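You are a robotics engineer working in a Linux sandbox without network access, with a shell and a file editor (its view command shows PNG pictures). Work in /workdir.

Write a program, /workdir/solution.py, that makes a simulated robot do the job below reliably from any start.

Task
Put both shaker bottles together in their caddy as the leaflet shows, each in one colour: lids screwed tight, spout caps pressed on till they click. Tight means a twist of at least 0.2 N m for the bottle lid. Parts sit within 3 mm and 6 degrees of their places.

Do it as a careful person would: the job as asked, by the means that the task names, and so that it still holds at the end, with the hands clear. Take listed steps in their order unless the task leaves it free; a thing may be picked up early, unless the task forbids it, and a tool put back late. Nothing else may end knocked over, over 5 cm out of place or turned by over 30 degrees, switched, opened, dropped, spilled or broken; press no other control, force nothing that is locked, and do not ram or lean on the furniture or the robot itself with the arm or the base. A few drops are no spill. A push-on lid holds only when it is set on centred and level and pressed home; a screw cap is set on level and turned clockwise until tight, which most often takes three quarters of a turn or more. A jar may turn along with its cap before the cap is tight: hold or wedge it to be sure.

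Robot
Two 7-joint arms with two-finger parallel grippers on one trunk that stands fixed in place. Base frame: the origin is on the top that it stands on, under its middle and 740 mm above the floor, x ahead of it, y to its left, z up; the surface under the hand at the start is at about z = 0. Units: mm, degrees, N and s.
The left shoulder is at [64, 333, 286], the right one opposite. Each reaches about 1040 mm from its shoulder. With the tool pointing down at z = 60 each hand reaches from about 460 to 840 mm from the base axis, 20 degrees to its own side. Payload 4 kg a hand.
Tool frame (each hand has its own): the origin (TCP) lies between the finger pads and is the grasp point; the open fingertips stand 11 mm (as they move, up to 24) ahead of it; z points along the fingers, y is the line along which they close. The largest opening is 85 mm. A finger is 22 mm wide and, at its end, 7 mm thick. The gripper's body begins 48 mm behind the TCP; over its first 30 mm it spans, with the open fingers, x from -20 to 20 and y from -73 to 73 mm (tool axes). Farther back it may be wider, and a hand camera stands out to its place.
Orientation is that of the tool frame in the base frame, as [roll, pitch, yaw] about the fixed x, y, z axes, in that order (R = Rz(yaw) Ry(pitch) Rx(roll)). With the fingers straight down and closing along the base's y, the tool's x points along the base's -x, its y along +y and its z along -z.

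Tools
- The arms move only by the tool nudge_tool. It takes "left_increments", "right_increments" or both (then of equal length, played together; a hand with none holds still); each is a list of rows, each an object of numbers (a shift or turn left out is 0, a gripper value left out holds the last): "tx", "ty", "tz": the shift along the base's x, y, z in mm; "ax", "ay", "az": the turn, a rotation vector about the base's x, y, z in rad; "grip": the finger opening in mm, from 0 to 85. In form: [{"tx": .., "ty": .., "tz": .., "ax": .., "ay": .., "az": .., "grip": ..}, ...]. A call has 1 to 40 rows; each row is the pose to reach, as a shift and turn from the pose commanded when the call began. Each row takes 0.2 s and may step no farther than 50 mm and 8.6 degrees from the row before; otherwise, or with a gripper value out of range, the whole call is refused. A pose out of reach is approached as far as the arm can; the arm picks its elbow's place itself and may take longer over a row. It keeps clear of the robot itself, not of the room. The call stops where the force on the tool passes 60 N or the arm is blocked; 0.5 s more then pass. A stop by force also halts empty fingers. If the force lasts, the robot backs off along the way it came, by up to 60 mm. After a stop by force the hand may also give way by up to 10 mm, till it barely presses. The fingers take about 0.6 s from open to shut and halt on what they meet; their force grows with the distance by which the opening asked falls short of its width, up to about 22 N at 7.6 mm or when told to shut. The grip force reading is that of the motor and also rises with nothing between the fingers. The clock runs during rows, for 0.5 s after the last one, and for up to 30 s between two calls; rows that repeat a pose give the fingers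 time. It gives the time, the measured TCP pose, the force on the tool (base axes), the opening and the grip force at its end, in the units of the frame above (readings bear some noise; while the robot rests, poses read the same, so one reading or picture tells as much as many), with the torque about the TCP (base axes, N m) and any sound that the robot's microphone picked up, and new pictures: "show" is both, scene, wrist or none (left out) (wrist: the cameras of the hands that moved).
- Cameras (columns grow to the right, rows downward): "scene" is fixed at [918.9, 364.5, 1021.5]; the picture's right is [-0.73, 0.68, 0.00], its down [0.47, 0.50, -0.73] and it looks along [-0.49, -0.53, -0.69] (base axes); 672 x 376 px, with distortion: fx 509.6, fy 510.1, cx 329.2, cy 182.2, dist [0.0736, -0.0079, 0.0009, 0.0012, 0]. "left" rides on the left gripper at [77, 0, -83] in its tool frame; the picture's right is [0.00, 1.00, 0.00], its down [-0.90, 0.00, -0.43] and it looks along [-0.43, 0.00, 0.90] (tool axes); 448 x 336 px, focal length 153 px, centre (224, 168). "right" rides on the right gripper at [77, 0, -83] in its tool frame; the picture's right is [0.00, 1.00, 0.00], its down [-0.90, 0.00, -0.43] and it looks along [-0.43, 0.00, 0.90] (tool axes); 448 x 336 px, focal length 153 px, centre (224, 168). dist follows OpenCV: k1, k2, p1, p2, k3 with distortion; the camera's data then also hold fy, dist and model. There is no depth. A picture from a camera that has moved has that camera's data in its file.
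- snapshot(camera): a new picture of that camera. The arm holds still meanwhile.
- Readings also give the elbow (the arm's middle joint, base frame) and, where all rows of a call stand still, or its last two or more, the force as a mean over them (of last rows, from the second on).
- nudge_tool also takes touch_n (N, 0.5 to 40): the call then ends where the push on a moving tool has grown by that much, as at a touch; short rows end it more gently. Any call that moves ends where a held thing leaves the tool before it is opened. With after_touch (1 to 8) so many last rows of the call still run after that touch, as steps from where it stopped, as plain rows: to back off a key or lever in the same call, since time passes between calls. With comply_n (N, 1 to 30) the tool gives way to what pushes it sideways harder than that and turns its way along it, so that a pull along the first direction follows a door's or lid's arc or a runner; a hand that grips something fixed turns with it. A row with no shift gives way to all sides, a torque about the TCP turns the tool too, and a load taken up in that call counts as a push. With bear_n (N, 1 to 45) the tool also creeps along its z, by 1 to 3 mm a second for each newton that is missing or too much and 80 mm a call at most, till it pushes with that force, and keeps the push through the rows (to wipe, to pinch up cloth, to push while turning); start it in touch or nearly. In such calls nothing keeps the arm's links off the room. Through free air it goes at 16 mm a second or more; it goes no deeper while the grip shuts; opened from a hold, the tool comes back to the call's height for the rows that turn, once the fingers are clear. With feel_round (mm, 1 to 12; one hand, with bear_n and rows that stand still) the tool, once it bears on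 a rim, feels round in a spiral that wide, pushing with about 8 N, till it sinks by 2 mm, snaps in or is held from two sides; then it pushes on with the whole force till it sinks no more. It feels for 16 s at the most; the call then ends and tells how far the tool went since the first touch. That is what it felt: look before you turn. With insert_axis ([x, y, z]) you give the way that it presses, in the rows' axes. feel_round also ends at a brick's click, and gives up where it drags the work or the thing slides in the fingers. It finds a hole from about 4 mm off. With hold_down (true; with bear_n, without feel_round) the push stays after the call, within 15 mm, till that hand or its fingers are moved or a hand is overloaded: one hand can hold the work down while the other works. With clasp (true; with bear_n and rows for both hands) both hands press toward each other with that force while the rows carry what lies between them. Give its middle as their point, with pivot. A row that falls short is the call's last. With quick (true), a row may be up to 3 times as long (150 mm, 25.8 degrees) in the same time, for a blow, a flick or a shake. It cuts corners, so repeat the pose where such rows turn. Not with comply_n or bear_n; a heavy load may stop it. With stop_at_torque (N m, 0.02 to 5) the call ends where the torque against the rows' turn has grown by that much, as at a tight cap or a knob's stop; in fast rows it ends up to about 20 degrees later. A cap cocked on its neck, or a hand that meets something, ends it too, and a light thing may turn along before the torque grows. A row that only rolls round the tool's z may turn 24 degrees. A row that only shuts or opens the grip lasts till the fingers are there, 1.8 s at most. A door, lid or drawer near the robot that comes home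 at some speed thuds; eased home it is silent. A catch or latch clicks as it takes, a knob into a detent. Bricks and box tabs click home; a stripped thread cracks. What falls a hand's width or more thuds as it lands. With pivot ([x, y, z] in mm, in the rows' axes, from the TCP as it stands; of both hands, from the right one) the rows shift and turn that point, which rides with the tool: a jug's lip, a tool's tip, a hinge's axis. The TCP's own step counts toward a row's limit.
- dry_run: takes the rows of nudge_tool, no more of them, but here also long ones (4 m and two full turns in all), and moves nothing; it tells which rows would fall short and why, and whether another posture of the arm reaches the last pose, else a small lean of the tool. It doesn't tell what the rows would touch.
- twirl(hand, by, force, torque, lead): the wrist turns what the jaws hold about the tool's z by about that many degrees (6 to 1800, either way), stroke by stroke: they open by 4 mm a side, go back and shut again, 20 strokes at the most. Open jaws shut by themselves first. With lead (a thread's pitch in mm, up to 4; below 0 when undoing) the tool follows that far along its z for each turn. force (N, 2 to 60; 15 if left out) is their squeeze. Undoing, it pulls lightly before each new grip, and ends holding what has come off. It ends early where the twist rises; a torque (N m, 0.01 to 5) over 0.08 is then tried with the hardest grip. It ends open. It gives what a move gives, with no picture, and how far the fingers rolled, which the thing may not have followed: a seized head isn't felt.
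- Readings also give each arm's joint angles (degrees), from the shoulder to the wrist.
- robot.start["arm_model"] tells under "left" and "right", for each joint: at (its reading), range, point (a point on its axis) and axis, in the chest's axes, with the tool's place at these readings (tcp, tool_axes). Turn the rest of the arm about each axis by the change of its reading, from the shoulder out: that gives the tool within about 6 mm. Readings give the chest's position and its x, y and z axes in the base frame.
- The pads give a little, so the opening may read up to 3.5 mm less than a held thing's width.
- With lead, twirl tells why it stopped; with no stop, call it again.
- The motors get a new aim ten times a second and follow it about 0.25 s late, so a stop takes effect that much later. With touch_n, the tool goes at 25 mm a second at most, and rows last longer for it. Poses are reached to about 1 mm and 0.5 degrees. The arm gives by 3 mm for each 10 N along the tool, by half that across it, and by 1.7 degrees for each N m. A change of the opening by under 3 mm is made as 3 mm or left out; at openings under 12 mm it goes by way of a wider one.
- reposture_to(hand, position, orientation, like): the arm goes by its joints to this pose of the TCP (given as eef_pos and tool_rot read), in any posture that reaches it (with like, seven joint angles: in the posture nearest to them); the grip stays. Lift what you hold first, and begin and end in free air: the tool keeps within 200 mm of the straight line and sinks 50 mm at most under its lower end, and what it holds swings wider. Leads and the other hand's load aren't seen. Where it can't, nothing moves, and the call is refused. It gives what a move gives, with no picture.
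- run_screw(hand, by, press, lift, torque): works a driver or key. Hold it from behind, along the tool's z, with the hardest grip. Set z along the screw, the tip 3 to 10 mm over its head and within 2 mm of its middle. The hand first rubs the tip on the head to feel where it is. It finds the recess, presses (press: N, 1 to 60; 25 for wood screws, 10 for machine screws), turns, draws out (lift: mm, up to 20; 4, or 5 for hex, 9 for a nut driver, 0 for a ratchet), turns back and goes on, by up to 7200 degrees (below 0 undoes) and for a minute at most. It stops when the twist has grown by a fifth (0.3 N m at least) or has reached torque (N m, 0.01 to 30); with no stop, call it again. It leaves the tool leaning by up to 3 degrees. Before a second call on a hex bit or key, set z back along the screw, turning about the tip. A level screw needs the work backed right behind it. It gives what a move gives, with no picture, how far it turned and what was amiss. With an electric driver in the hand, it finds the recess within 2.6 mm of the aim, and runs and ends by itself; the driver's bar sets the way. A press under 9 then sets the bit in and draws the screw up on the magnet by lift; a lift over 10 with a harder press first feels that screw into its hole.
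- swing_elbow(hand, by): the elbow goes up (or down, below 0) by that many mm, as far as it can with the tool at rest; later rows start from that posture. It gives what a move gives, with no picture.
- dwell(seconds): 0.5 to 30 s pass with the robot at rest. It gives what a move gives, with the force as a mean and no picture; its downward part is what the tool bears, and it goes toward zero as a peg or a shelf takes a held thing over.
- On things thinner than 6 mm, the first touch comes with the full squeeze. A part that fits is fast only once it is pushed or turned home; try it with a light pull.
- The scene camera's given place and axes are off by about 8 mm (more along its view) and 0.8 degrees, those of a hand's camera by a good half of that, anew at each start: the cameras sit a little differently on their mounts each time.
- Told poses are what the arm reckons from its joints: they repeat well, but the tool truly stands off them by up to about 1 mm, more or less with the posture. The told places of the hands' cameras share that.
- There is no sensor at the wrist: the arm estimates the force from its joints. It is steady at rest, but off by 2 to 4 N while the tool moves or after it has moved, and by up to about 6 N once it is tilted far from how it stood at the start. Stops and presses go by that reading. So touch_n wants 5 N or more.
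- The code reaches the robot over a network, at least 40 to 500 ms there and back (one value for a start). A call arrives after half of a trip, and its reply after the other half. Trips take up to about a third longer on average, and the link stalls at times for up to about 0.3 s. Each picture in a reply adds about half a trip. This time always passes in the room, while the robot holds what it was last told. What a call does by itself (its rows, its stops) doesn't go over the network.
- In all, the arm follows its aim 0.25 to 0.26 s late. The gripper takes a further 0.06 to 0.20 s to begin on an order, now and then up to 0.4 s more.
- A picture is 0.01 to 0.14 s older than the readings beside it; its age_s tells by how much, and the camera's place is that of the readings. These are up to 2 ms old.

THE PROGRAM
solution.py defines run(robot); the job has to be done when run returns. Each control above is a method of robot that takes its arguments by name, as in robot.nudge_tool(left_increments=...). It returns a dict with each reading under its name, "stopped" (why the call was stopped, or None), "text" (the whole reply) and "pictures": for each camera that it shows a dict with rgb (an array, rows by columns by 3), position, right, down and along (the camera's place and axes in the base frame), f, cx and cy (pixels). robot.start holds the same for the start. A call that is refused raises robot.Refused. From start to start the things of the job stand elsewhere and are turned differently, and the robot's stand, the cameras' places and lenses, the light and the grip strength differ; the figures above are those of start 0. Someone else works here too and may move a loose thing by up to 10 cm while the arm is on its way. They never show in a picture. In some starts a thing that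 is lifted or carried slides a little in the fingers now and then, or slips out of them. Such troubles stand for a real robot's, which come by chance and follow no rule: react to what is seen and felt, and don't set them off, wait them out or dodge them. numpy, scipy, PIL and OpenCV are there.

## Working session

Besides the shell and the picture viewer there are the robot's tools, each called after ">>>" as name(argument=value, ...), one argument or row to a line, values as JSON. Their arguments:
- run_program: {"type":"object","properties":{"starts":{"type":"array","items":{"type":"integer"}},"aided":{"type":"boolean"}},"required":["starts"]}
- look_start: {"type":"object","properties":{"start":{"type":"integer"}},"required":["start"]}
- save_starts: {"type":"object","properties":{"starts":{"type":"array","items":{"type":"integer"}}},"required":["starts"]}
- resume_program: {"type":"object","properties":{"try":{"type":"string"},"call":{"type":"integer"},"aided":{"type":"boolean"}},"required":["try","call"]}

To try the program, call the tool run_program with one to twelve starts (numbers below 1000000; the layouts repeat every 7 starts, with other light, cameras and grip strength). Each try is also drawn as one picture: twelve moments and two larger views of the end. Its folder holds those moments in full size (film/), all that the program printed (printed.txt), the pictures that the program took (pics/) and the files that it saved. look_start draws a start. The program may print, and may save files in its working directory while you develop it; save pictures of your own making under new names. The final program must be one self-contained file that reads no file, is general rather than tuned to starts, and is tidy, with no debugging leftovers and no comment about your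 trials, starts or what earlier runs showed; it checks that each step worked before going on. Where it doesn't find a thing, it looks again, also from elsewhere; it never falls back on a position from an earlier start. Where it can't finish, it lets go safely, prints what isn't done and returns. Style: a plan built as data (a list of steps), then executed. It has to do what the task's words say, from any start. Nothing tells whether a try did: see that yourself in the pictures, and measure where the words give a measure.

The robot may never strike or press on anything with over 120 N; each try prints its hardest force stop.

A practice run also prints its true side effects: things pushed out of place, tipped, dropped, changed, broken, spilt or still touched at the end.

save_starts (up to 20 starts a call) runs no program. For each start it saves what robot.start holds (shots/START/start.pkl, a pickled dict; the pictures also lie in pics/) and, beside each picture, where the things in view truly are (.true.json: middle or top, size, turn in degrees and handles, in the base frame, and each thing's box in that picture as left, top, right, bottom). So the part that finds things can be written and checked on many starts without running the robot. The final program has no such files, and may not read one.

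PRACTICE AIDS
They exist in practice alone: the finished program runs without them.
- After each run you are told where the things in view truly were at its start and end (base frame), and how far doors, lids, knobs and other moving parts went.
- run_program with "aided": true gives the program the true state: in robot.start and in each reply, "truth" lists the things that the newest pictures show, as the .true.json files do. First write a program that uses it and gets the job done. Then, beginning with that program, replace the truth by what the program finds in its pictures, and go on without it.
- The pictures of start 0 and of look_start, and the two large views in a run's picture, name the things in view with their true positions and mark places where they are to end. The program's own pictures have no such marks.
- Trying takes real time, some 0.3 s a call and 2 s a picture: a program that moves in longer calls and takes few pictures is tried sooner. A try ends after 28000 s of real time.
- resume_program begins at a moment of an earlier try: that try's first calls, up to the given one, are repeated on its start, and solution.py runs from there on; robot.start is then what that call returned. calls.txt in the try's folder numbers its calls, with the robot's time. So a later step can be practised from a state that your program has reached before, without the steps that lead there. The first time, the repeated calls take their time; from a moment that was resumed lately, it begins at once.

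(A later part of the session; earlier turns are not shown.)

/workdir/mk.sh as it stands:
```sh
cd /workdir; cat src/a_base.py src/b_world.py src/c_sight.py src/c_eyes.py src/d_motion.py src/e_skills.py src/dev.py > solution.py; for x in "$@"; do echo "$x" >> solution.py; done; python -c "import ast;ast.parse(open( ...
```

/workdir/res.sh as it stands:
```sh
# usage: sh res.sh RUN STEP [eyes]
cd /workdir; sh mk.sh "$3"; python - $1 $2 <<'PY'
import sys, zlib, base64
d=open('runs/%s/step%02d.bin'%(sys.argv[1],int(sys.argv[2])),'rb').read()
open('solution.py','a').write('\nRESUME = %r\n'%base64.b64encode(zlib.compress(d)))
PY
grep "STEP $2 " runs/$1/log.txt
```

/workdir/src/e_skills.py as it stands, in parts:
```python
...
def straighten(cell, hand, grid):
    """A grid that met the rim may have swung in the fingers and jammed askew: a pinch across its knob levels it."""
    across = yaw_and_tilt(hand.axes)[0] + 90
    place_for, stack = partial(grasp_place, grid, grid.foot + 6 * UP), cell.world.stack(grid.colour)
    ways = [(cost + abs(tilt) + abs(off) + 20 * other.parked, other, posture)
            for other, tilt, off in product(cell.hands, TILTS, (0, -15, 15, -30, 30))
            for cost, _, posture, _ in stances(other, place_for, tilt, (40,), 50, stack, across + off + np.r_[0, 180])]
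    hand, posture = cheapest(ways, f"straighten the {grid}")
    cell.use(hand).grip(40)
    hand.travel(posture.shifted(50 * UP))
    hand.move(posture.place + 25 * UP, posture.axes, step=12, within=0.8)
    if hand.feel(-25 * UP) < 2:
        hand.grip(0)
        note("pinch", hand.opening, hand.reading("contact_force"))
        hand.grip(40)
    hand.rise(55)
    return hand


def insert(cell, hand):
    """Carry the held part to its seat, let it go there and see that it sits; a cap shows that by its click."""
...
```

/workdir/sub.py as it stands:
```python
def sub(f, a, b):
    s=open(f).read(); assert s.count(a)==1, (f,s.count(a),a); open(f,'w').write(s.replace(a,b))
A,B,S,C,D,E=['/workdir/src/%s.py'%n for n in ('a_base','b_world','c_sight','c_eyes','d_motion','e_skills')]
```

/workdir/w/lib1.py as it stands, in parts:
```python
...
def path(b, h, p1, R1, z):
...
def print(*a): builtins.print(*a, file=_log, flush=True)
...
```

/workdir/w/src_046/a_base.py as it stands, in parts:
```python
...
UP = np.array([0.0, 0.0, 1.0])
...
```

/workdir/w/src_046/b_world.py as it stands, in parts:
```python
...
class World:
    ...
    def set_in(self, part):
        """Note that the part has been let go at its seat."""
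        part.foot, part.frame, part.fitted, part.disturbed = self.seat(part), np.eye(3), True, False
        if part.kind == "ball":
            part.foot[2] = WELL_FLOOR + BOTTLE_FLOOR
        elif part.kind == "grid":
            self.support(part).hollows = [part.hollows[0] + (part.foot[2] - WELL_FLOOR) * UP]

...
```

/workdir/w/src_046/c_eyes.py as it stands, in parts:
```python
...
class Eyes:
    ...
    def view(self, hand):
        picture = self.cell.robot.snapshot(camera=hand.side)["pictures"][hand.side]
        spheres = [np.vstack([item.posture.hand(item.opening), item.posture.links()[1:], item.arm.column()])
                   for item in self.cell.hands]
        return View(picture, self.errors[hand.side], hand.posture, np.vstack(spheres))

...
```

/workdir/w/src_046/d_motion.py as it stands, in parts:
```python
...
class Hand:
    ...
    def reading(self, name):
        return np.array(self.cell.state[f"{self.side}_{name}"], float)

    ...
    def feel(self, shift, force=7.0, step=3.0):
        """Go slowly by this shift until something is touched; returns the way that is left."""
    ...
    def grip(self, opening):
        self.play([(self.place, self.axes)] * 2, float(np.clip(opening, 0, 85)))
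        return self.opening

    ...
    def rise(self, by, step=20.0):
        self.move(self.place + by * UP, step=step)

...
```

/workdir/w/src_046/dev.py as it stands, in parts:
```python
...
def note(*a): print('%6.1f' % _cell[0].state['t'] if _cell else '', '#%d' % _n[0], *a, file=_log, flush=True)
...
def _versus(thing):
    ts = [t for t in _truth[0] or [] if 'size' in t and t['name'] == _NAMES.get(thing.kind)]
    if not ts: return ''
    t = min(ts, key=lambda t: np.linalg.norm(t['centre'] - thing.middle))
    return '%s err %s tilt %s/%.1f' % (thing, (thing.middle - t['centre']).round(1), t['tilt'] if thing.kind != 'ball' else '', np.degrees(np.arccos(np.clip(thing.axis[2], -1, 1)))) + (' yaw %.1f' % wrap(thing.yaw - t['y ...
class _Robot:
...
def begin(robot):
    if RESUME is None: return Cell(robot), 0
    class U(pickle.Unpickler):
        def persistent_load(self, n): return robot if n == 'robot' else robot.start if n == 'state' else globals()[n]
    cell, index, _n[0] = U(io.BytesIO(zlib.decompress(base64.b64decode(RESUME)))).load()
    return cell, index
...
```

>>> run_program(
  starts=[130,131,132,133,134,135,136],
  aided=true,
)

```text
start 130: the program ran to its end; ended at 473 s after 267 calls; force stops 0; side effects: none; picture: runs/050_start130/film.png
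truly, at the start (base frame, mm): bottle caddy middle [195.0, -352.0, 17.0], turned 99.0 degrees; shaker bottle middle [172.0, -587.0, 62.0], turned 93.0 degrees; mixing ball middle [282.0, -582.0, 18.0], turned 93.0 degrees; strainer grid middle [227.0, -61.0, 17.0], turned 87.0 degrees; shaker bottle middle [176.0, -677.0, 52.0], turned 93.0 degrees; mixing ball middle [286.0, -672.0, 18.0], turned 93.0 degrees; strainer grid middle [232.0, 29.0, 17.0], turned 87.0 degrees; bottle lid middle [147.0, 33.0, 22.0], turned 87.0 degrees; spout cap middle [307.0, 24.0, 12.0], turned 87.0 degrees; bottle lid middle [143.0, -57.0, 22.0], turned 87.0 degrees; spout cap middle [302.0, -65.0, 12.0], turned 87.0 degrees; bottle tray middle [224.0, -629.0, 8.0], turned 93.0 degrees; napkin middle [49.0, -957.0, 18.0], its own corners [[84.0, -911.0, 1.0], [134.0, -979.0, 15.0], [20.0, -1058.0, 1.0], [-68.0, -847.0, 1.0]], 32% lying open; bottle lid tray middle [220.0, -16.0, 8.0], turned 87.0 degrees
truly, at the end (base frame, mm): bottle caddy middle [195.0, -352.0, 17.0], turned 99.0 degrees; shaker bottle middle [202.0, -401.0, 68.0], turned 136.0 degrees; mixing ball middle [188.0, -302.0, 29.0], turned 153.0 degrees; strainer grid middle [203.0, -402.0, 125.0], turned 2.0 degrees; shaker bottle middle [188.0, -302.0, 58.0], turned 163.0 degrees; strainer grid middle [188.0, -302.0, 105.0], turned 72.0 degrees; bottle lid middle [147.0, 33.0, 22.0], turned 87.0 degrees; spout cap middle [307.0, 24.0, 12.0], turned 87.0 degrees; bottle lid middle [143.0, -57.0, 22.0], turned 87.0 degrees; spout cap middle [302.0, -65.0, 12.0], turned 87.0 degrees; bottle tray middle [224.0, -629.0, 8.0], turned 93.0 degrees; napkin middle [49.0, -957.0, 18.0], its own corners [[84.0, -911.0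, 1.0], [134.0, -979.0, 15.0], [20.0, -1058.0, 1.0], [-68.0, -847.0, 1.0]], 32% lying open
DONE

start 131: the program ran to its end; ended at 452 s after 283 calls; force stops 0; side effects: none; picture: runs/050_start131/film.png
truly, at the start (base frame, mm): bottle caddy middle [214.0, -319.0, 17.0], turned 102.0 degrees; shaker bottle middle [230.0, -545.0, 62.0], turned 90.0 degrees; mixing ball middle [340.0, -545.0, 18.0], turned 90.0 degrees; strainer grid middle [293.0, 5.0, 17.0], turned 90.0 degrees; shaker bottle middle [230.0, -635.0, 52.0], turned 90.0 degrees; mixing ball middle [340.0, -635.0, 18.0], turned 90.0 degrees; strainer grid middle [293.0, 95.0, 17.0], turned 90.0 degrees; bottle lid middle [208.0, 94.0, 22.0], turned 90.0 degrees; spout cap middle [368.0, 95.0, 12.0], turned 90.0 degrees; bottle lid middle [208.0, 4.0, 22.0], turned 90.0 degrees; spout cap middle [368.0, 5.0, 12.0], turned 90.0 degrees; bottle tray middle [280.0, -590.0, 8.0], turned 90.0 degrees; bottle lid tray middle [283.0, 50.0, 8.0], turned 90.0 degrees
truly, at the end (base frame, mm): bottle caddy middle [214.0, -319.0, 17.0], turned 102.0 degrees; shaker bottle middle [225.0, -367.0, 68.0], turned 135.0 degrees; mixing ball middle [207.0, -272.0, 29.0], turned 151.0 degrees; strainer grid middle [224.0, -366.0, 125.0], turned 15.0 degrees; shaker bottle middle [204.0, -270.0, 58.0], turned -180.0 degrees; mixing ball middle [217.0, -359.0, 29.0], turned 113.0 degrees; strainer grid middle [204.0, -269.0, 105.0], turned 67.0 degrees; bottle lid middle [208.0, 94.0, 22.0], turned 90.0 degrees; spout cap middle [368.0, 95.0, 12.0], turned 90.0 degrees; bottle lid middle [208.0, 4.0, 22.0], turned 90.0 degrees; spout cap middle [368.0, 5.0, 12.0], turned 90.0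 degrees; napkin middle [99.0, -907.0, 18.0], its own corners [[134.0, -861.0, 1.0], [184.0, -929.0, 15.0], [70.0, -1008.0, 1.0], [-18.0, -797.0, 1.0]], 32% lying open; bottle tray middle [280.0, -590.0, 8.0], turned 90.0 degrees
DONE

start 132: the program ran to its end; ended at 437 s after 265 calls; force stops 0; side effects: none; picture: runs/050_start132/film.png
truly, at the start (base frame, mm): bottle caddy middle [200.0, -351.0, 17.0], turned 77.0 degrees; shaker bottle middle [172.0, -599.0, 62.0], turned 91.0 degrees; mixing ball middle [282.0, -597.0, 18.0], turned 91.0 degrees; strainer grid middle [262.0, -57.0, 17.0], turned 100.0 degrees; shaker bottle middle [173.0, -689.0, 52.0], turned 91.0 degrees; mixing ball middle [283.0, -687.0, 18.0], turned 91.0 degrees; strainer grid middle [247.0, 32.0, 17.0], turned 100.0 degrees; bottle lid middle [163.0, 17.0, 22.0], turned 100.0 degrees; spout cap middle [321.0, 44.0, 12.0], turned 100.0 degrees; bottle lid middle [179.0, -72.0, 22.0], turned 100.0 degrees; spout cap middle [336.0, -44.0, 12.0], turned 100.0 degrees; bottle tray middle [222.0, -643.0, 8.0], turned 91.0 degrees; napkin middle [49.0, -957.0, 18.0], its own corners [[84.0, -911.0, 1.0], [134.0, -979.0, 15.0], [20.0, -1058.0, 1.0], [-68.0, -847.0, 1.0]], 32% lying open; bottle lid tray middle [245.0, -15.0, 8.0], turned 100.0 degrees
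truly, at the end (base frame, mm): bottle caddy middle [200.0, -351.0, 17.0], turned 76.0 degrees; shaker bottle middle [189.0, -400.0, 68.0], turned 136.0 degrees; mixing ball middle [214.0, -304.0, 29.0], turned 152.0 degrees; strainer grid middle [190.0, -399.0, 125.0], turned 24.0 degrees; shaker bottle middle [213.0, -302.0, 58.0], turned 164.0 degrees; mixing ball middle [197.0, -402.0, 29.0], turned 112.0 degrees; strainer grid middle [212.0, -302.0, 105.0], turned 85.0 degrees; bottle lid middle [163.0, 17.0, 22.0], turned 100.0 degrees; spout cap middle [321.0, 44.0, 12.0], turned 100.0 degrees; bottle lid middle [179.0, -72.0, 22.0], turned 100.0 degrees; spout cap middle [336.0, -44.0, 12.0], turned 100.0 degrees; bottle tray middle [222.0, -643.0, 8.0], turned 91.0 degrees; napkin middle [49.0, -957.0, 18.0], its own corners [[84.0, -911.0, 1.0], [134.0, -979.0, 15.0], [20.0, -1058.0, 1.0], [-68.0, -847.0, 1.0]], 32% lying open
DONE

start 133: the program ran to its end; ended at 418 s after 258 calls; force stops 0; side effects: none; picture: runs/050_start133/film.png
truly, at the start (base frame, mm): bottle caddy middle [205.0, -308.0, 17.0], turned 98.0 degrees; shaker bottle middle [180.0, -595.0, 62.0], turned 90.0 degrees; mixing ball middle [290.0, -595.0, 18.0], turned 90.0 degrees; strainer grid middle [240.0, -57.0, 17.0], turned 87.0 degrees; shaker bottle middle [180.0, -685.0, 52.0], turned 90.0 degrees; mixing ball middle [290.0, -685.0, 18.0], turned 90.0 degrees; strainer grid middle [244.0, 33.0, 17.0], turned 87.0 degrees; bottle lid middle [159.0, 37.0, 22.0], turned 87.0 degrees; spout cap middle [319.0, 30.0, 12.0], turned 87.0 degrees; bottle lid middle [155.0, -53.0, 22.0], turned 87.0 degrees; spout cap middle [315.0, -60.0, 12.0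], turned 87.0 degrees; bottle tray middle [230.0, -640.0, 8.0], turned 90.0 degrees; napkin middle [49.0, -957.0, 18.0], its own corners [[85.0, -911.0, 1.0], [134.0, -979.0, 15.0], [20.0, -1058.0, 1.0], [-67.0, -847.0, 1.0]], 32% lying open
truly, at the end (base frame, mm): bottle caddy middle [205.0, -308.0, 17.0], turned 98.0 degrees; shaker bottle middle [211.0, -358.0, 68.0], turned 149.0 degrees; mixing ball middle [201.0, -258.0, 29.0], turned 165.0 degrees; strainer grid middle [211.0, -357.0, 125.0], turned 89.0 degrees; shaker bottle middle [199.0, -259.0, 58.0], turned -164.0 degrees; strainer grid middle [199.0, -258.0, 105.0], turned 73.0 degrees; bottle lid middle [159.0, 37.0, 22.0], turned 87.0 degrees; spout cap middle [319.0, 30.0, 12.0], turned 87.0 degrees; bottle lid middle [155.0, -53.0, 22.0], turned 87.0 degrees; spout cap middle [315.0, -60.0, 12.0], turned 87.0 degrees; bottle tray middle [230.0, -640.0, 8.0], turned 90.0 degrees; napkin middle [49.0, -957.0, 18.0], its own corners [[85.0, -911.0, 1.0], [134.0, -979.0, 15.0], [20.0, -1058.0, 1.0], [-67.0, -847.0, 1.0]], 32% lying open
DONE

start 134: the program ran to its end; ended at 478 s after 269 calls; force stops 0; side effects: none; picture: runs/050_start134/film.png
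truly, at the start (base frame, mm): bottle caddy middle [206.0, -323.0, 17.0], turned 103.0 degrees; shaker bottle middle [180.0, -595.0, 62.0], turned 90.0 degrees; mixing ball middle [290.0, -595.0, 18.0], turned 90.0 degrees; strainer grid middle [219.0, -52.0, 17.0], turned 91.0 degrees; shaker bottle middle [180.0, -685.0, 52.0], turned 90.0 degrees; mixing ball middle [290.0, -685.0, 18.0], turned 90.0 degrees; strainer grid middle [217.0, 38.0, 17.0], turned 91.0 degrees; bottle lid middle [132.0, 37.0, 22.0], turned 91.0 degrees; spout cap middle [292.0, 40.0, 12.0], turned 91.0 degrees; bottle lid middle [134.0, -53.0, 22.0], turned 91.0 degrees; spout cap middle [294.0, -50.0, 12.0], turned 91.0 degrees; bottle tray middle [230.0, -640.0, 8.0], turned 90.0 degrees; napkin middle [49.0, -957.0, 18.0], its own corners [[84.0, -911.0, 1.0], [134.0, -979.0, 15.0], [20.0, -1058.0, 1.0], [-68.0, -847.0, 1.0]], 32% lying open; bottle lid tray middle [208.0, -7.0, 8.0], turned 91.0 degrees
truly, at the end (base frame, mm): bottle caddy middle [206.0, -323.0, 17.0], turned 103.0 degrees; shaker bottle middle [217.0, -371.0, 68.0], turned 132.0 degrees; mixing ball middle [191.0, -281.0, 29.0], turned 158.0 degrees; strainer grid middle [219.0, -372.0, 127.0], turned 18.0 degrees; shaker bottle middle [195.0, -274.0, 58.0], turned 180.0 degrees; mixing ball middle [208.0, -368.0, 29.0], turned 121.0 degrees; strainer grid middle [196.0, -275.0, 105.0], turned 76.0 degrees; bottle lid middle [132.0, 37.0, 22.0], turned 91.0 degrees; spout cap middle [292.0, 40.0, 12.0], turned 91.0 degrees; bottle lid middle [134.0, -53.0, 22.0], turned 91.0 degrees; spout cap middle [294.0, -50.0, 12.0], turned 91.0 degrees; bottle tray middle [230.0, -640.0, 8.0], turned 90.0 degrees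; napkin middle [49.0, -957.0, 18.0], its own corners [[84.0, -911.0, 1.0], [134.0, -979.0, 15.0], [20.0, -1058.0, 1.0], [-68.0, -847.0, 1.0]], 32% lying open
DONE

start 135: the program ran to its end; ended at 559 s after 282 calls; force stops 0; side effects: none; picture: runs/050_start135/film.png
truly, at the start (base frame, mm): bottle caddy middle [205.0, -377.0, 17.0], turned -94.0 degrees; shaker bottle middle [229.0, -118.0, 62.0], turned -90.0 degrees; mixing ball middle [119.0, -118.0, 18.0], turned -90.0 degrees; strainer grid middle [161.0, -660.0, 17.0], turned -96.0 degrees; shaker bottle middle [229.0, -28.0, 52.0], turned -90.0 degrees; mixing ball middle [119.0, -28.0, 18.0], turned -90.0 degrees; strainer grid middle [151.0, -750.0, 17.0], turned -96.0 degrees; bottle lid middle [235.0, -759.0, 22.0], turned -96.0 degrees; spout cap middle [76.0, -741.0, 12.0], turned -96.0 degrees; bottle lid middle [245.0, -670.0, 22.0], turned -96.0 degrees; spout cap middle [86.0, -652.0, 12.0], turned -96.0 degrees; bottle lid tray middle [166.0, -706.0, 8.0], turned -96.0 degrees; bottle tray middle [179.0, -73.0, 8.0], turned -90.0 degrees; shaker leaflet middle [479.0, -355.0, 133.0], turned -85.0 degrees; napkin middle [351.0, 257.0, 18.0], its own corners [[315.0, 211.0, 1.0], [265.0, 279.0, 15.0], [380.0, 358.0, 1.0], [467.0, 148.0, 1.0]], 32% lying open
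truly, at the end (base frame, mm): bottle caddy middle [205.0, -378.0, 17.0], turned -94.0 degrees; shaker bottle middle [207.0, -328.0, 68.0], turned -105.0 degrees; mixing ball middle [209.0, -431.0, 29.0], turned 165.0 degrees; strainer grid middle [206.0, -328.0, 125.0], turned -18.0 degrees; shaker bottle middle [202.0, -428.0, 58.0], turned -178.0 degrees; mixing ball middle [212.0, -326.0, 29.0], turned -77.0 degrees; strainer grid middle [203.0, -428.0, 105.0], turned -52.0 degrees; bottle lid middle [235.0, -759.0, 22.0], turned -96.0 degrees; spout cap middle [76.0, -741.0, 12.0], turned -96.0 degrees; bottle lid middle [245.0, -670.0, 22.0], turned -96.0 degrees; spout cap middle [86.0, -652.0, 12.0], turned -96.0 degrees; napkin middle [351.0, 257.0, 18.0], its own corners [[315.0, 211.0, 1.0], [265.0, 279.0, 15.0], [380.0, 358.0, 1.0], [467.0, 148.0, 1.0]], 32% lying open; bottle lid tray middle [166.0, -706.0, 8.0], turned -96.0 degrees
DONE

start 136: the program ran to its end; ended at 432 s after 259 calls; force stops 0; side effects: none; picture: runs/050_start136/film.png
truly, at the start (base frame, mm): bottle caddy middle [222.0, -382.0, 17.0], turned 127.0 degrees; shaker bottle middle [180.0, -595.0, 62.0], turned 90.0 degrees; mixing ball middle [290.0, -595.0, 18.0], turned 90.0 degrees; strainer grid middle [237.0, -48.0, 17.0], turned 103.0 degrees; shaker bottle middle [180.0, -685.0, 52.0], turned 90.0 degrees; mixing ball middle [290.0, -685.0, 18.0], turned 90.0 degrees; strainer grid middle [218.0, 40.0, 17.0], turned 103.0 degrees; bottle lid middle [135.0, 21.0, 22.0], turned 103.0 degrees; spout cap middle [291.0, 56.0, 12.0], turned 103.0 degrees; bottle lid middle [155.0, -67.0, 22.0], turned 103.0 degrees; spout cap middle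 [311.0, -32.0, 12.0], turned 103.0 degrees; bottle tray middle [230.0, -640.0, 8.0], turned 90.0 degrees; bottle lid tray middle [218.0, -7.0, 8.0], turned 103.0 degrees; napkin middle [49.0, -957.0, 18.0], its own corners [[85.0, -911.0, 1.0], [134.0, -979.0, 15.0], [20.0, -1058.0, 1.0], [-67.0, -847.0, 1.0]], 32% lying open
truly, at the end (base frame, mm): bottle caddy middle [222.0, -382.0, 17.0], turned 127.0 degrees; shaker bottle middle [253.0, -422.0, 68.0], turned 135.0 degrees; mixing ball middle [199.0, -346.0, 29.0], turned 135.0 degrees; strainer grid middle [252.0, -422.0, 125.0], turned 12.0 degrees; shaker bottle middle [192.0, -342.0, 58.0], turned 164.0 degrees; strainer grid middle [192.0, -342.0, 105.0], turned 24.0 degrees; bottle lid middle [135.0, 21.0, 22.0], turned 103.0 degrees; spout cap middle [291.0, 56.0, 12.0], turned 103.0 degrees; bottle lid middle [155.0, -67.0, 22.0], turned 103.0 degrees; spout cap middle [311.0, -32.0, 12.0], turned 103.0 degrees; bottle tray middle [230.0, -640.0, 8.0], turned 90.0 degrees; napkin middle [49.0, -957.0, 18.0], its own corners [[85.0, -911.0, 1.0], [134.0, -979.0, 15.0], [20.0, -1058.0, 1.0], [-67.0, -847.0, 1.0]], 32% lying open
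DONE
```

```bash
cd /workdir && cp solution.py w/dev_050.py && cp w/final_046.py solution.py && for d in runs/050_*; do echo "== $d"; grep -h "JAM\|BEFORE\|AFTER\|pinch\|lower .* grid\|TROUBLE\|Traceback" $d/log.txt | cut -c1-230; done
```

```text
== runs/050_start130
 366.6 #200 JAM 23 9.8 [{'name': 'strainer grid', 'centre': [194.0, -302.0, 130.0], 'size': [39.0, 39.0, 25.0], 'yaw': 72.0, 'tilt': 1, 'foot_top_z': [118.0, 143.0]}]
 373.7 #204 lower yellow grid [0. 0. 0.] short -0.0
 424.0 #235 JAM 160 9.2 [{'name': 'strainer grid', 'centre': [198.0, -398.0, 150.0], 'size': [46.0, 46.0, 25.0], 'yaw': -1.0, 'tilt': 8, 'foot_top_z': [133.0, 167.0]}, {'name': 'strainer grid', 'centre': [188.0, -302.0, 105.0], 's
 432.2 #241 lower teal grid [0. 0. 0.] short 11.4
 439.3 #246 lower teal grid [1.  0.8 0. ] short 3.8
 442.2 #249 BEFORE teal grid err [ 0.6 -0.3 -0.5] tilt 0/0.0
 457.0 #257 pinch 10.9 [-0.1  0.1 -0.1]
 460.1 #260 AFTER teal grid err [-0.4 -0.3 -0.5] tilt 0/0.0
== runs/050_start131
 350.9 #215 JAM 171 9.7 [{'name': 'strainer grid', 'centre': [203.0, -267.0, 130.0], 'size': [39.0, 39.0, 25.0], 'yaw': 60.0, 'tilt': 4, 'foot_top_z': [116.0, 144.0]}]
 359.2 #221 lower yellow grid [0. 0. 0.] short 0.1
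 406.3 #253 JAM 158 11.3 [{'name': 'strainer grid', 'centre': [221.0, -364.0, 146.0], 'size': [46.0, 46.0, 25.0], 'yaw': 15.0, 'tilt': 8, 'foot_top_z': [128.0, 163.0]}, {'name': 'strainer grid', 'centre': [205.0, -270.0, 105.0], '
 413.9 #259 lower teal grid [0. 0. 0.] short 2.1
 416.5 #262 BEFORE teal grid err [ 1.8 -0.9 -0.5] tilt 0/0.0
 438.4 #273 pinch 10.8 [-0.8  0.3  0.8]
 441.2 #276 AFTER teal grid err [ 0.8 -0.9 -0.5] tilt 0/0.0
== runs/050_start132
 335.2 #198 JAM 181 10.9 [{'name': 'strainer grid', 'centre': [212.0, -299.0, 130.0], 'size': [39.0, 39.0, 25.0], 'yaw': 85.0, 'tilt': 1, 'foot_top_z': [117.0, 143.0]}]
 341.7 #202 lower yellow grid [0. 0. 0.] short 0.0
 394.8 #238 JAM 6 8.8 [{'name': 'strainer grid', 'centre': [194.0, -401.0, 150.0], 'size': [46.0, 46.0, 25.0], 'yaw': 26.0, 'tilt': 12, 'foot_top_z': [131.0, 168.0]}, {'name': 'strainer grid', 'centre': [212.0, -302.0, 105.0], 'si
 400.5 #242 lower teal grid [0. 0. 0.] short 3.3
 403.2 #245 BEFORE teal grid err [ 1.   0.1 -0.5] tilt 0/0.0
 423.3 #255 pinch 10.8 [ 0.4 -2.   1.4]
 426.1 #258 AFTER teal grid err [-0.   0.1 -0.5] tilt 0/0.0
== runs/050_start133
 328.5 #194 JAM 156 11.3 [{'name': 'strainer grid', 'centre': [200.0, -256.0, 131.0], 'size': [39.0, 39.0, 25.0], 'yaw': 72.0, 'tilt': 1, 'foot_top_z': [118.0, 143.0]}]
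 336.8 #200 lower yellow grid [0. 0. 0.] short 0.2
 374.4 #228 JAM 194 10.5 [{'name': 'strainer grid', 'centre': [213.0, -348.0, 139.0], 'size': [46.0, 46.0, 25.0], 'yaw': 86.0, 'tilt': 26, 'foot_top_z': [117.0, 161.0]}, {'name': 'strainer grid', 'centre': [199.0, -258.0, 105.0], 
 381.7 #233 lower teal grid [0. 0. 0.] short 6.8
 384.2 #236 BEFORE teal grid err [ 1.5  2.2 -2.5] tilt 10/0.0
 405.1 #248 pinch 11.2 [0.  0.4 0.9]
 408.0 #251 AFTER teal grid err [ 1.5  0.2 -0.5] tilt 0/0.0
== runs/050_start134
 368.9 #203 JAM 12 10.1 [{'name': 'strainer grid', 'centre': [197.0, -280.0, 130.0], 'size': [39.0, 39.0, 25.0], 'yaw': 76.0, 'tilt': 1, 'foot_top_z': [118.0, 143.0]}]
 376.9 #208 lower yellow grid [0. 0. 0.] short -0.1
 430.0 #241 JAM 177 8.4 [{'name': 'strainer grid', 'centre': [211.0, -370.0, 142.0], 'size': [46.0, 46.0, 25.0], 'yaw': 18.0, 'tilt': 18, 'foot_top_z': [120.0, 164.0]}, {'name': 'strainer grid', 'centre': [196.0, -275.0, 105.0], '
 436.2 #245 lower teal grid [0. 0. 0.] short 2.6
 439.6 #248 BEFORE teal grid err [-1.9  0.8 -2.5] tilt 21/0.0
 463.1 #259 pinch 12.0 [-0.2 -1.3  1.7]
 466.2 #262 AFTER teal grid err [-1.9  0.8 -2.5] tilt 19/0.0
== runs/050_start135
 436.4 #210 JAM 1 11.7 [{'name': 'strainer grid', 'centre': [207.0, -431.0, 130.0], 'size': [39.0, 39.0, 25.0], 'yaw': -52.0, 'tilt': 9, 'foot_top_z': [114.0, 146.0]}]
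 444.0 #214 lower yellow grid [0. 0. 0.] short 1.8
 447.3 #217 BEFORE yellow grid err [ 0.6  0.1 -0.5] tilt 0/0.0
 461.8 #224 pinch 10.8 [0.2 0.3 0.7]
 465.1 #227 AFTER yellow grid err [-0.4  0.1 -0.5] tilt 0/0.0
 505.2 #252 JAM 14 10.9 [{'name': 'strainer grid', 'centre': [211.0, -328.0, 145.0], 'size': [46.0, 46.0, 25.0], 'yaw': -21.0, 'tilt': 11, 'foot_top_z': [127.0, 164.0]}, {'name': 'strainer grid', 'centre': [203.0, -428.0, 105.0], 
 514.0 #257 lower teal grid [0. 0. 0.] short 2.9
 517.3 #260 BEFORE teal grid err [-1.2 -0.6 -0.5] tilt 0/0.0
 540.9 #271 pinch 10.8 [-0.7  0.6  1.3]
 544.3 #274 AFTER teal grid err [ 0.8 -0.6 -0.5] tilt 0/0.0
== runs/050_start136
 325.6 #187 JAM 204 10.6 [{'name': 'strainer grid', 'centre': [187.0, -345.0, 129.0], 'size': [39.0, 39.0, 25.0], 'yaw': 30.0, 'tilt': 13, 'foot_top_z': [112.0, 147.0]}]
 332.6 #192 lower yellow grid [0. 0. 0.] short 3.4
 335.3 #195 BEFORE yellow grid err [ 1.1 -0.2 -0.5] tilt 0/0.0
 348.4 #202 pinch 0.0 [1.2 0.1 9.2]
 351.8 #205 AFTER yellow grid err [ 1.1 -0.2 -0.5] tilt 0/0.0
 389.8 #232 JAM 10 10.3 [{'name': 'strainer grid', 'centre': [257.0, -423.0, 149.0], 'size': [46.0, 46.0, 25.0], 'yaw': 13.0, 'tilt': 7, 'foot_top_z': [133.0, 166.0]}, {'name': 'strainer grid', 'centre': [192.0, -342.0, 105.0], 's
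 397.0 #237 lower teal grid [0. 0. 0.] short 1.4
 399.7 #240 BEFORE teal grid err [-1.5 -0.1 -0.5] tilt 0/0.0
 415.6 #248 pinch 10.6 [0.7 0.1 0.5]
 418.6 #251 AFTER teal grid err [ 0.5 -0.1 -0.5] tilt 0/0.0
```

```bash
cd /workdir && sed -n '/#240/,/#263/p' runs/050_start134/log.txt | cut -c1-250; echo; sed -n '/#186/,/#206/p' runs/050_start136/log.txt | cut -c1-330
```

```text
 430.0 #240    . nud r 2 [214.6, -371.1, 166.5] [-15.   8.] F [0.9, -0.2, 0.6] w 10.8 q [ 17  -2  32 140   1  50  -2]   
 430.0 #241 JAM 177 8.4 [{'name': 'strainer grid', 'centre': [211.0, -370.0, 142.0], 'size': [46.0, 46.0, 25.0], 'yaw': 18.0, 'tilt': 18, 'foot_top_z': [120.0, 164.0]}, {'name': 'strainer grid', 'centre': [196.0, -275.0, 105.0], 'size': [39.0, 39.0, 
 431.5 #242    . nud r 2 [219.9, -371.6, 166.6] [-15.   8.] F [-0.2, -0.3, -0.9] w 10.8 q [ 17  -1  32 139   1  50  -1]   
 432.6 #243    . nud r 2 [219.0, -371.9, 170.8] [-15.   8.] F [0.0, 0.0, -1.0] w 10.8 q [ 17  -2  32 139   2  51  -1]   
 435.0 #244    . nud r 10 [220.1, -372.4, 152.3] [-15.   8.] F [0.0, -1.3, -0.1] w 10.8 q [ 16   1  33 141   0  46   2] {'touch_n': 7.0} stopped in row 8 (right hand): the force on the tool changed by as much as was asked; the commanded pose now l 
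 436.2 #245    . nud r 4 [219.7, -372.0, 152.4] [-15.   8.] F [0.3, -0.2, -0.4] w 10.8 q [ 16   1  33 141  -1  46   2] {'touch_n': 7.0} stopped in row 3 (right hand): the force on the tool changed by as much as was asked; the commanded pose now l 
 436.2 #245 lower teal grid [0. 0. 0.] short 2.6
 438.1 #246    . nud r 2 [219.3, -372.0, 152.3] [-15.   8.] F [-0.2, -0.1, -2.1] w 16.8 q [ 16   1  33 141  -1  46   2]   
 439.6 #247    . nud r 4 [218.7, -372.2, 207.5] [-15.   8.] F [-0.1, 0.5, -1.5] w 16.8 q [ 18  -8  29 134   4  61  -6]   
 439.6 #248 BEFORE teal grid err [-1.9  0.8 -2.5] tilt 21/0.0
 442.8 #249    . rep r 0 [250.2, -482.7, 253.3] [-39.   5.] F [1.2, 0.6, -0.6] w 16.8 q [ -7  -2  29 119   3  68  -4]   
 445.6 #250    . rep r 0 [209.8, -608.1, 297.7] [-62.   2.] F [0.1, -1.2, -0.8] w 16.8 q [-44   4  18 105   1  74  -1]   
 448.3 #251    . rep r 0 [92.4, -708.6, 339.7] [-85.   0.] F [-0.5, 0.5, -0.9] w 16.8 q [-83  10   3  90  -1  81   1]   
 449.4 #252    . nud r 2 [92.6, -708.3, 340.7] [-85.   0.] F [-0.2, 0.3, -0.9] w 16.8 q [-82  10   3  90   0  81   1]   
 451.1 #253    . nud l 2 [440.6, 329.8, 339.8] [0. 0.] F [0.3, -0.4, 0.8] w 40.4 q [ 1 10  1 90  0 81  0]   
 453.9 #254    . rep l 0 [505.8, -30.4, 304.2] [-52.  -4.] F [0.2, -0.5, 0.4] w 40.4 q [37 35 -1 58 -1 83 14]   
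 456.4 #255    . rep l 0 [217.3, -368.4, 203.9] [255.  -8.] F [0.7, -0.7, 0.9] w 40.4 q [75 60 -3 28 -1 85 29]   
 457.6 #256    . nud l 2 [218.1, -369.2, 206.0] [255.  -8.] F [0.2, 0.1, 0.9] w 40.4 q [75 60 -3 27 -1 86 28]   
 459.1 #257    . nud l 4 [217.7, -368.9, 180.6] [255.  -8.] F [1.0, -1.5, 0.1] w 40.4 q [75 60 -3 32 -1 81 29]   
 461.6 #258    . nud l 9 [217.8, -368.7, 156.4] [255.  -8.] F [-0.3, -1.4, 1.2] w 40.4 q [75 60 -1 36 -3 77 30] {'touch_n': 7.0}  
 463.1 #259    . nud l 2 [218.2, -368.5, 156.0] [255.  -8.] F [-0.2, -1.3, 1.7] w 12.0 q [75 60 -1 36 -3 77 30]   
 463.1 #259 pinch 12.0 [-0.2 -1.3  1.7]
 464.7 #260    . nud l 2 [218.2, -368.5, 156.0] [255.  -8.] F [-0.4, -1.1, 1.2] w 39.6 q [75 60 -1 36 -3 77 30]   
 466.2 #261    . nud l 4 [218.3, -368.6, 210.2] [255.  -8.] F [0.6, -0.5, 1.4] w 39.6 q [75 60 -1 26 -3 87 29]   
 466.2 #262 AFTER teal grid err [-1.9  0.8 -2.5] tilt 19/0.0
 468.3 #263    . nud l 2 [218.3, -368.6, 210.1] [255.  -8.] F [0.7, -0.5, 1.2] w 85.2 q [75 60 -1 26 -3 87 29]   

 325.6 #186    . nud r 2 [195.7, -344.9, 154.0] [-0. 22.] F [0.3, 2.6, 1.0] w 11.0 q [ 21  10  28 136  -2  56   9]   
 325.6 #187 JAM 204 10.6 [{'name': 'strainer grid', 'centre': [187.0, -345.0, 129.0], 'size': [39.0, 39.0, 25.0], 'yaw': 30.0, 'tilt': 13, 'foot_top_z': [112.0, 147.0]}]
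 326.9 #188    . nud r 2 [200.8, -342.8, 153.8] [ 0. 22.] F [-1.4, 1.5, 1.3] w 11.0 q [ 21  11  28 136  -3  56  10]   
 328.0 #189    . nud r 2 [199.0, -342.0, 151.0] [-0. 22.] F [-0.3, 1.0, 1.5] w 10.6 q [ 21  11  28 136  -3  56  10]   
 329.1 #190    . nud r 2 [200.0, -342.8, 151.1] [ 0. 22.] F [0.2, 0.6, 0.7] w 10.6 q [ 21  11  28 136  -3  56  10]   
 331.4 #191    . nud r 11 [200.7, -343.1, 133.6] [ 0. 22.] F [0.0, 1.3, 0.8] w 10.6 q [ 19  14  27 137  -4  52  12] {'touch_n': 7.0} stopped in row 9 (right hand): the force on the tool changed by as much as was asked; the commanded pose now l 
 332.6 #192    . nud r 5 [201.0, -342.9, 133.4] [ 0. 22.] F [-0.2, 1.8, 1.4] w 10.6 q [ 19  14  27 137  -4  52  12] {'touch_n': 7.0} stopped in row 2 (right hand): the force on the tool changed by as much as was asked; the commanded pose now l 
 332.6 #192 lower yellow grid [0. 0. 0.] short 3.4
 333.9 #193    . nud r 2 [200.1, -343.2, 133.2] [ 0. 22.] F [-0.3, 2.3, 1.1] w 16.7 q [ 19  14  27 137  -4  52  12]   
 335.3 #194    . nud r 4 [199.5, -342.8, 188.2] [ 0. 22.] F [0.1, 1.6, 1.2] w 16.7 q [ 22   5  27 132   0  65   6]   
 335.3 #195 BEFORE yellow grid err [ 1.1 -0.2 -0.5] tilt 0/0.0
 337.1 #196    . nud r 2 [199.5, -342.9, 188.0] [ 0. 22.] F [0.1, 1.6, 1.3] w 39.5 q [ 22   5  27 132   0  65   6]   
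 339.4 #197    . rep r 0 [188.6, -345.8, 183.4] [-37.  25.] F [-0.2, 2.0, 1.3] w 39.5 q [-11   6  14 134  -8  65  -7]   
 341.8 #198    . rep r 0 [195.5, -350.3, 186.3] [-75.  30.] F [-0.6, 1.7, -0.7] w 39.5 q [-44   7   0 135 -16  65 -20]   
 342.8 #199    . nud r 2 [195.9, -351.2, 186.3] [-75.  30.] F [-0.8, 2.2, 0.3] w 39.5 q [-44   7   0 135 -16  65 -20]   
 344.3 #200    . nud r 4 [194.8, -351.1, 161.4] [-75.  30.] F [0.4, 1.9, 1.6] w 39.5 q [-44  11   0 138 -17  59 -18]   
 346.8 #201    . nud r 9 [195.1, -350.6, 135.8] [-75.  30.] F [-0.8, 2.4, -0.7] w 39.5 q [-44  16   0 140 -19  52 -16] {'touch_n': 7.0}  
 348.4 #202    . nud r 2 [195.6, -351.7, 138.9] [-75.  30.] F [1.2, 0.1, 9.2] w 0.0 q [-44  15   0 140 -18  53 -16]   
 348.4 #202 pinch 0.0 [1.2 0.1 9.2]
 350.3 #203    . nud r 2 [195.5, -351.6, 139.1] [-75.  30.] F [0.7, 0.6, -0.9] w 39.9 q [-44  15   0 140 -18  53 -16]   
 351.8 #204    . nud r 4 [195.1, -350.9, 191.1] [-75.  30.] F [-0.9, 1.5, -0.6] w 39.9 q [-44   6   1 135 -16  66 -20]   
 351.8 #205 AFTER yellow grid err [ 1.1 -0.2 -0.5] tilt 0/0.0
 353.5 #206    . nud r 2 [195.1, -350.8, 190.9] [-75.  30.] F [-0.8, 1.5, -0.6] w 85.1 q [-44   6   1 135 -16  66 -20]   
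```

```bash
cd /workdir && cat > w/edit51.py <<'EOF'
import sys; sys.path.insert(0, '/workdir')
from sub import *
sub(E, '''    """A grid that met the rim may have swung in the fingers and jammed askew: a pinch across its knob levels it."""
''', '''    """A grid that met the rim may have swung in the fingers and jammed askew: take its knob crosswise and reseat it."""
''')
sub(E, "grid.foot + 6 * UP), cell.world.stack", "grid.foot + 4 * UP), cell.world.stack")
sub(E, '''    if hand.feel(-25 * UP) < 2:
        hand.grip(0)
        note("pinch", hand.opening, hand.reading("contact_force"))
        hand.grip(40)
    hand.rise(55)
''', '''    if hand.feel(-25 * UP) < 2 and hand.grip(0) > grid.width - 3:
        note("pinch", hand.opening, hand.reading("contact_force"))
        hand.rise(6, step=3)
        note("pinch lifted", hand.opening, hand.reading("contact_force"))
        hand.feel(-6 * UP, force=5)
    hand.grip(40)
    hand.rise(55)
''')
EOF
python w/edit51.py; cat > w/jam2.txt <<'EOF'
def run(robot):
    cell, first = begin(_Robot(robot)); _cell[:] = [cell]
    grid = cell.world.parts['grid', COL]; cell.world.set_in(grid)
    hand = cell.hands[1]; hand.parked = False; cell.hands[0].parked = True
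    cell.eyes.view(hand); note('BEFORE', _versus(grid))
    hand = straighten(cell, hand, grid)
    cell.eyes.view(hand); note('AFTER', _versus(grid))
    print(open('log.txt').read())
EOF
sh res.sh 050_start134 6 "$(cat w/jam2.txt; echo "COL='teal'")"; sed -n 245,249p runs/050_start134/calls.txt
```

```text
 387.0 #215 STEP 6 install teal grid
245 436.2 s nudge_tool
246 438.1 s nudge_tool
247 439.6 s nudge_tool
248 439.8 s snapshot
249 442.8 s reposture_to
```

>>> resume_program(
  try="050_start134",
  call=248,
  aided=true,
)

```text
start 134: the program ran to its end; ended at 472 s after 18 calls; force stops 0; side effects: none; picture: runs/051_start134/film.png
truly, at the start (base frame, mm): bottle caddy middle [206.0, -323.0, 17.0], turned 103.0 degrees; shaker bottle middle [180.0, -595.0, 62.0], turned 90.0 degrees; mixing ball middle [290.0, -595.0, 18.0], turned 90.0 degrees; strainer grid middle [219.0, -52.0, 17.0], turned 91.0 degrees; shaker bottle middle [180.0, -685.0, 52.0], turned 90.0 degrees; mixing ball middle [290.0, -685.0, 18.0], turned 90.0 degrees; strainer grid middle [217.0, 38.0, 17.0], turned 91.0 degrees; bottle lid middle [132.0, 37.0, 22.0], turned 91.0 degrees; spout cap middle [292.0, 40.0, 12.0], turned 91.0 degrees; bottle lid middle [134.0, -53.0, 22.0], turned 91.0 degrees; spout cap middle [294.0, -50.0, 12.0], turned 91.0 degrees; bottle tray middle [230.0, -640.0, 8.0], turned 90.0 degrees; napkin middle [49.0, -957.0, 18.0], its own corners [[84.0, -911.0, 1.0], [134.0, -979.0, 15.0], [20.0, -1058.0, 1.0], [-68.0, -847.0, 1.0]], 32% lying open; bottle lid tray middle [208.0, -7.0, 8.0], turned 91.0 degrees
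truly, at the end (base frame, mm): bottle caddy middle [206.0, -323.0, 17.0], turned 103.0 degrees; shaker bottle middle [218.0, -372.0, 68.0], turned 137.0 degrees; mixing ball middle [191.0, -281.0, 29.0], turned 158.0 degrees; strainer grid middle [217.0, -372.0, 125.0], turned 17.0 degrees; shaker bottle middle [195.0, -274.0, 58.0], turned 180.0 degrees; mixing ball middle [209.0, -370.0, 29.0], turned 124.0 degrees; strainer grid middle [196.0, -275.0, 105.0], turned 76.0 degrees; bottle lid middle [132.0, 37.0, 22.0], turned 91.0 degrees; spout cap middle [292.0, 40.0, 12.0], turned 91.0 degrees; bottle lid middle [134.0, -53.0, 22.0], turned 91.0 degrees; spout cap middle [294.0, -50.0, 12.0], turned 91.0 degrees; bottle tray middle [230.0, -640.0, 8.0], turned 90.0 degrees; shaker leaflet middle [-148.0, -345.0, 133.0], turned 77.0 degrees; napkin middle [49.0, -957.0, 18.0], its own corners [[84.0, -911.0, 1.0], [134.0, -979.0, 15.0], [20.0, -1058.0, 1.0], [-68.0, -847.0, 1.0]], 32% lying open; bottle lid tray middle [208.0, -7.0, 8.0], turned 91.0 degrees
 439.8 #216 BEFORE teal grid err [-1.8  1.  -2.5] tilt 21/0.0
 443.0 #217    . rep r 0 [250.2, -482.2, 254.2] [-39.   5.] F [1.9, 0.8, -1.1] w 16.8 q [ -9  -2  27 119   3  68  -4]   
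 445.7 #218    . rep r 0 [209.6, -607.8, 297.9] [-62.   3.] F [-0.1, 0.4, -0.7] w 16.8 q [-47   4  14 104   1  74  -1]   
 448.1 #219    . rep r 0 [92.6, -709.1, 340.0] [-85.   0.] F [-0.6, -0.9, -1.8] w 16.8 q [-82  10   4  90  -1  81   1]   
 449.2 #220    . nud r 2 [92.6, -708.1, 339.7] [-85.   0.] F [-0.2, -1.0, -2.3] w 16.8 q [-82   9   4  90  -1  81   1]   
 451.0 #221    . nud l 2 [440.7, 329.8, 339.9] [0. 0.] F [0.2, -0.4, 0.8] w 40.4 q [ 1 10  1 90  0 81  0]   
 453.5 #222    . rep l 0 [505.3, -30.2, 302.3] [-52.  -4.] F [-0.4, -0.7, 0.2] w 40.4 q [38 35  0 59 -2 83 14]   
 456.1 #223    . rep l 0 [217.8, -368.9, 203.8] [255.  -8.] F [1.4, -0.3, 1.4] w 40.4 q [75 60 -2 27 -2 86 29]   
 457.2 #224    . nud l 2 [217.8, -368.8, 203.2] [255.  -8.] F [1.1, -0.2, 1.1] w 40.4 q [75 60 -2 28 -2 85 29]   
 458.8 #225    . nud l 4 [217.9, -368.2, 177.2] [255.  -8.] F [0.6, -1.3, 1.3] w 40.4 q [75 60 -2 33 -2 80 29]   
 459.9 #226    . nud l 2 [217.7, -368.2, 178.5] [255.  -8.] F [-0.1, -0.6, 1.3] w 40.4 q [75 60 -2 32 -2 81 29]   
 462.4 #227    . nud l 9 [217.8, -368.2, 153.1] [255.  -8.] F [0.2, -1.2, 0.9] w 40.4 q [75 60 -2 36 -2 77 29] {'touch_n': 7.0}  
 463.9 #228    . nud l 2 [217.6, -368.1, 154.2] [255.  -8.] F [0.2, -0.6, 3.1] w 12.4 q [75 60 -2 36 -2 77 29]   
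 463.9 #228 pinch 12.4 [ 0.2 -0.6  3.1]
 466.2 #229    . nud l 4 [217.4, -368.1, 159.5] [255.  -8.] F [1.3, -1.2, 0.3] w 11.2 q [75 60 -2 35 -2 78 29]   
 466.2 #229 pinch lifted 11.2 [ 1.3 -1.2  0.3]
 468.3 #230    . nud l 3 [217.4, -368.5, 153.6] [255.  -8.] F [0.7, -1.9, 0.7] w 11.2 q [75 60 -2 36 -2 77 29] {'touch_n': 5}  
 469.8 #231    . nud l 2 [217.5, -368.5, 153.6] [255.  -8.] F [0.5, -1.8, 0.8] w 40.0 q [75 60 -2 36 -2 77 29]   
 471.3 #232    . nud l 4 [217.8, -368.6, 208.5] [255.  -8.] F [0.6, -0.4, 1.9] w 40.0 q [75 60 -2 26 -2 86 29]   
 471.3 #233 AFTER teal grid err [ 0.2  1.  -0.5] tilt 0/0.0
```

```bash
cd /workdir && cp w/final_046.py solution.py
```

```text
(no output)
```

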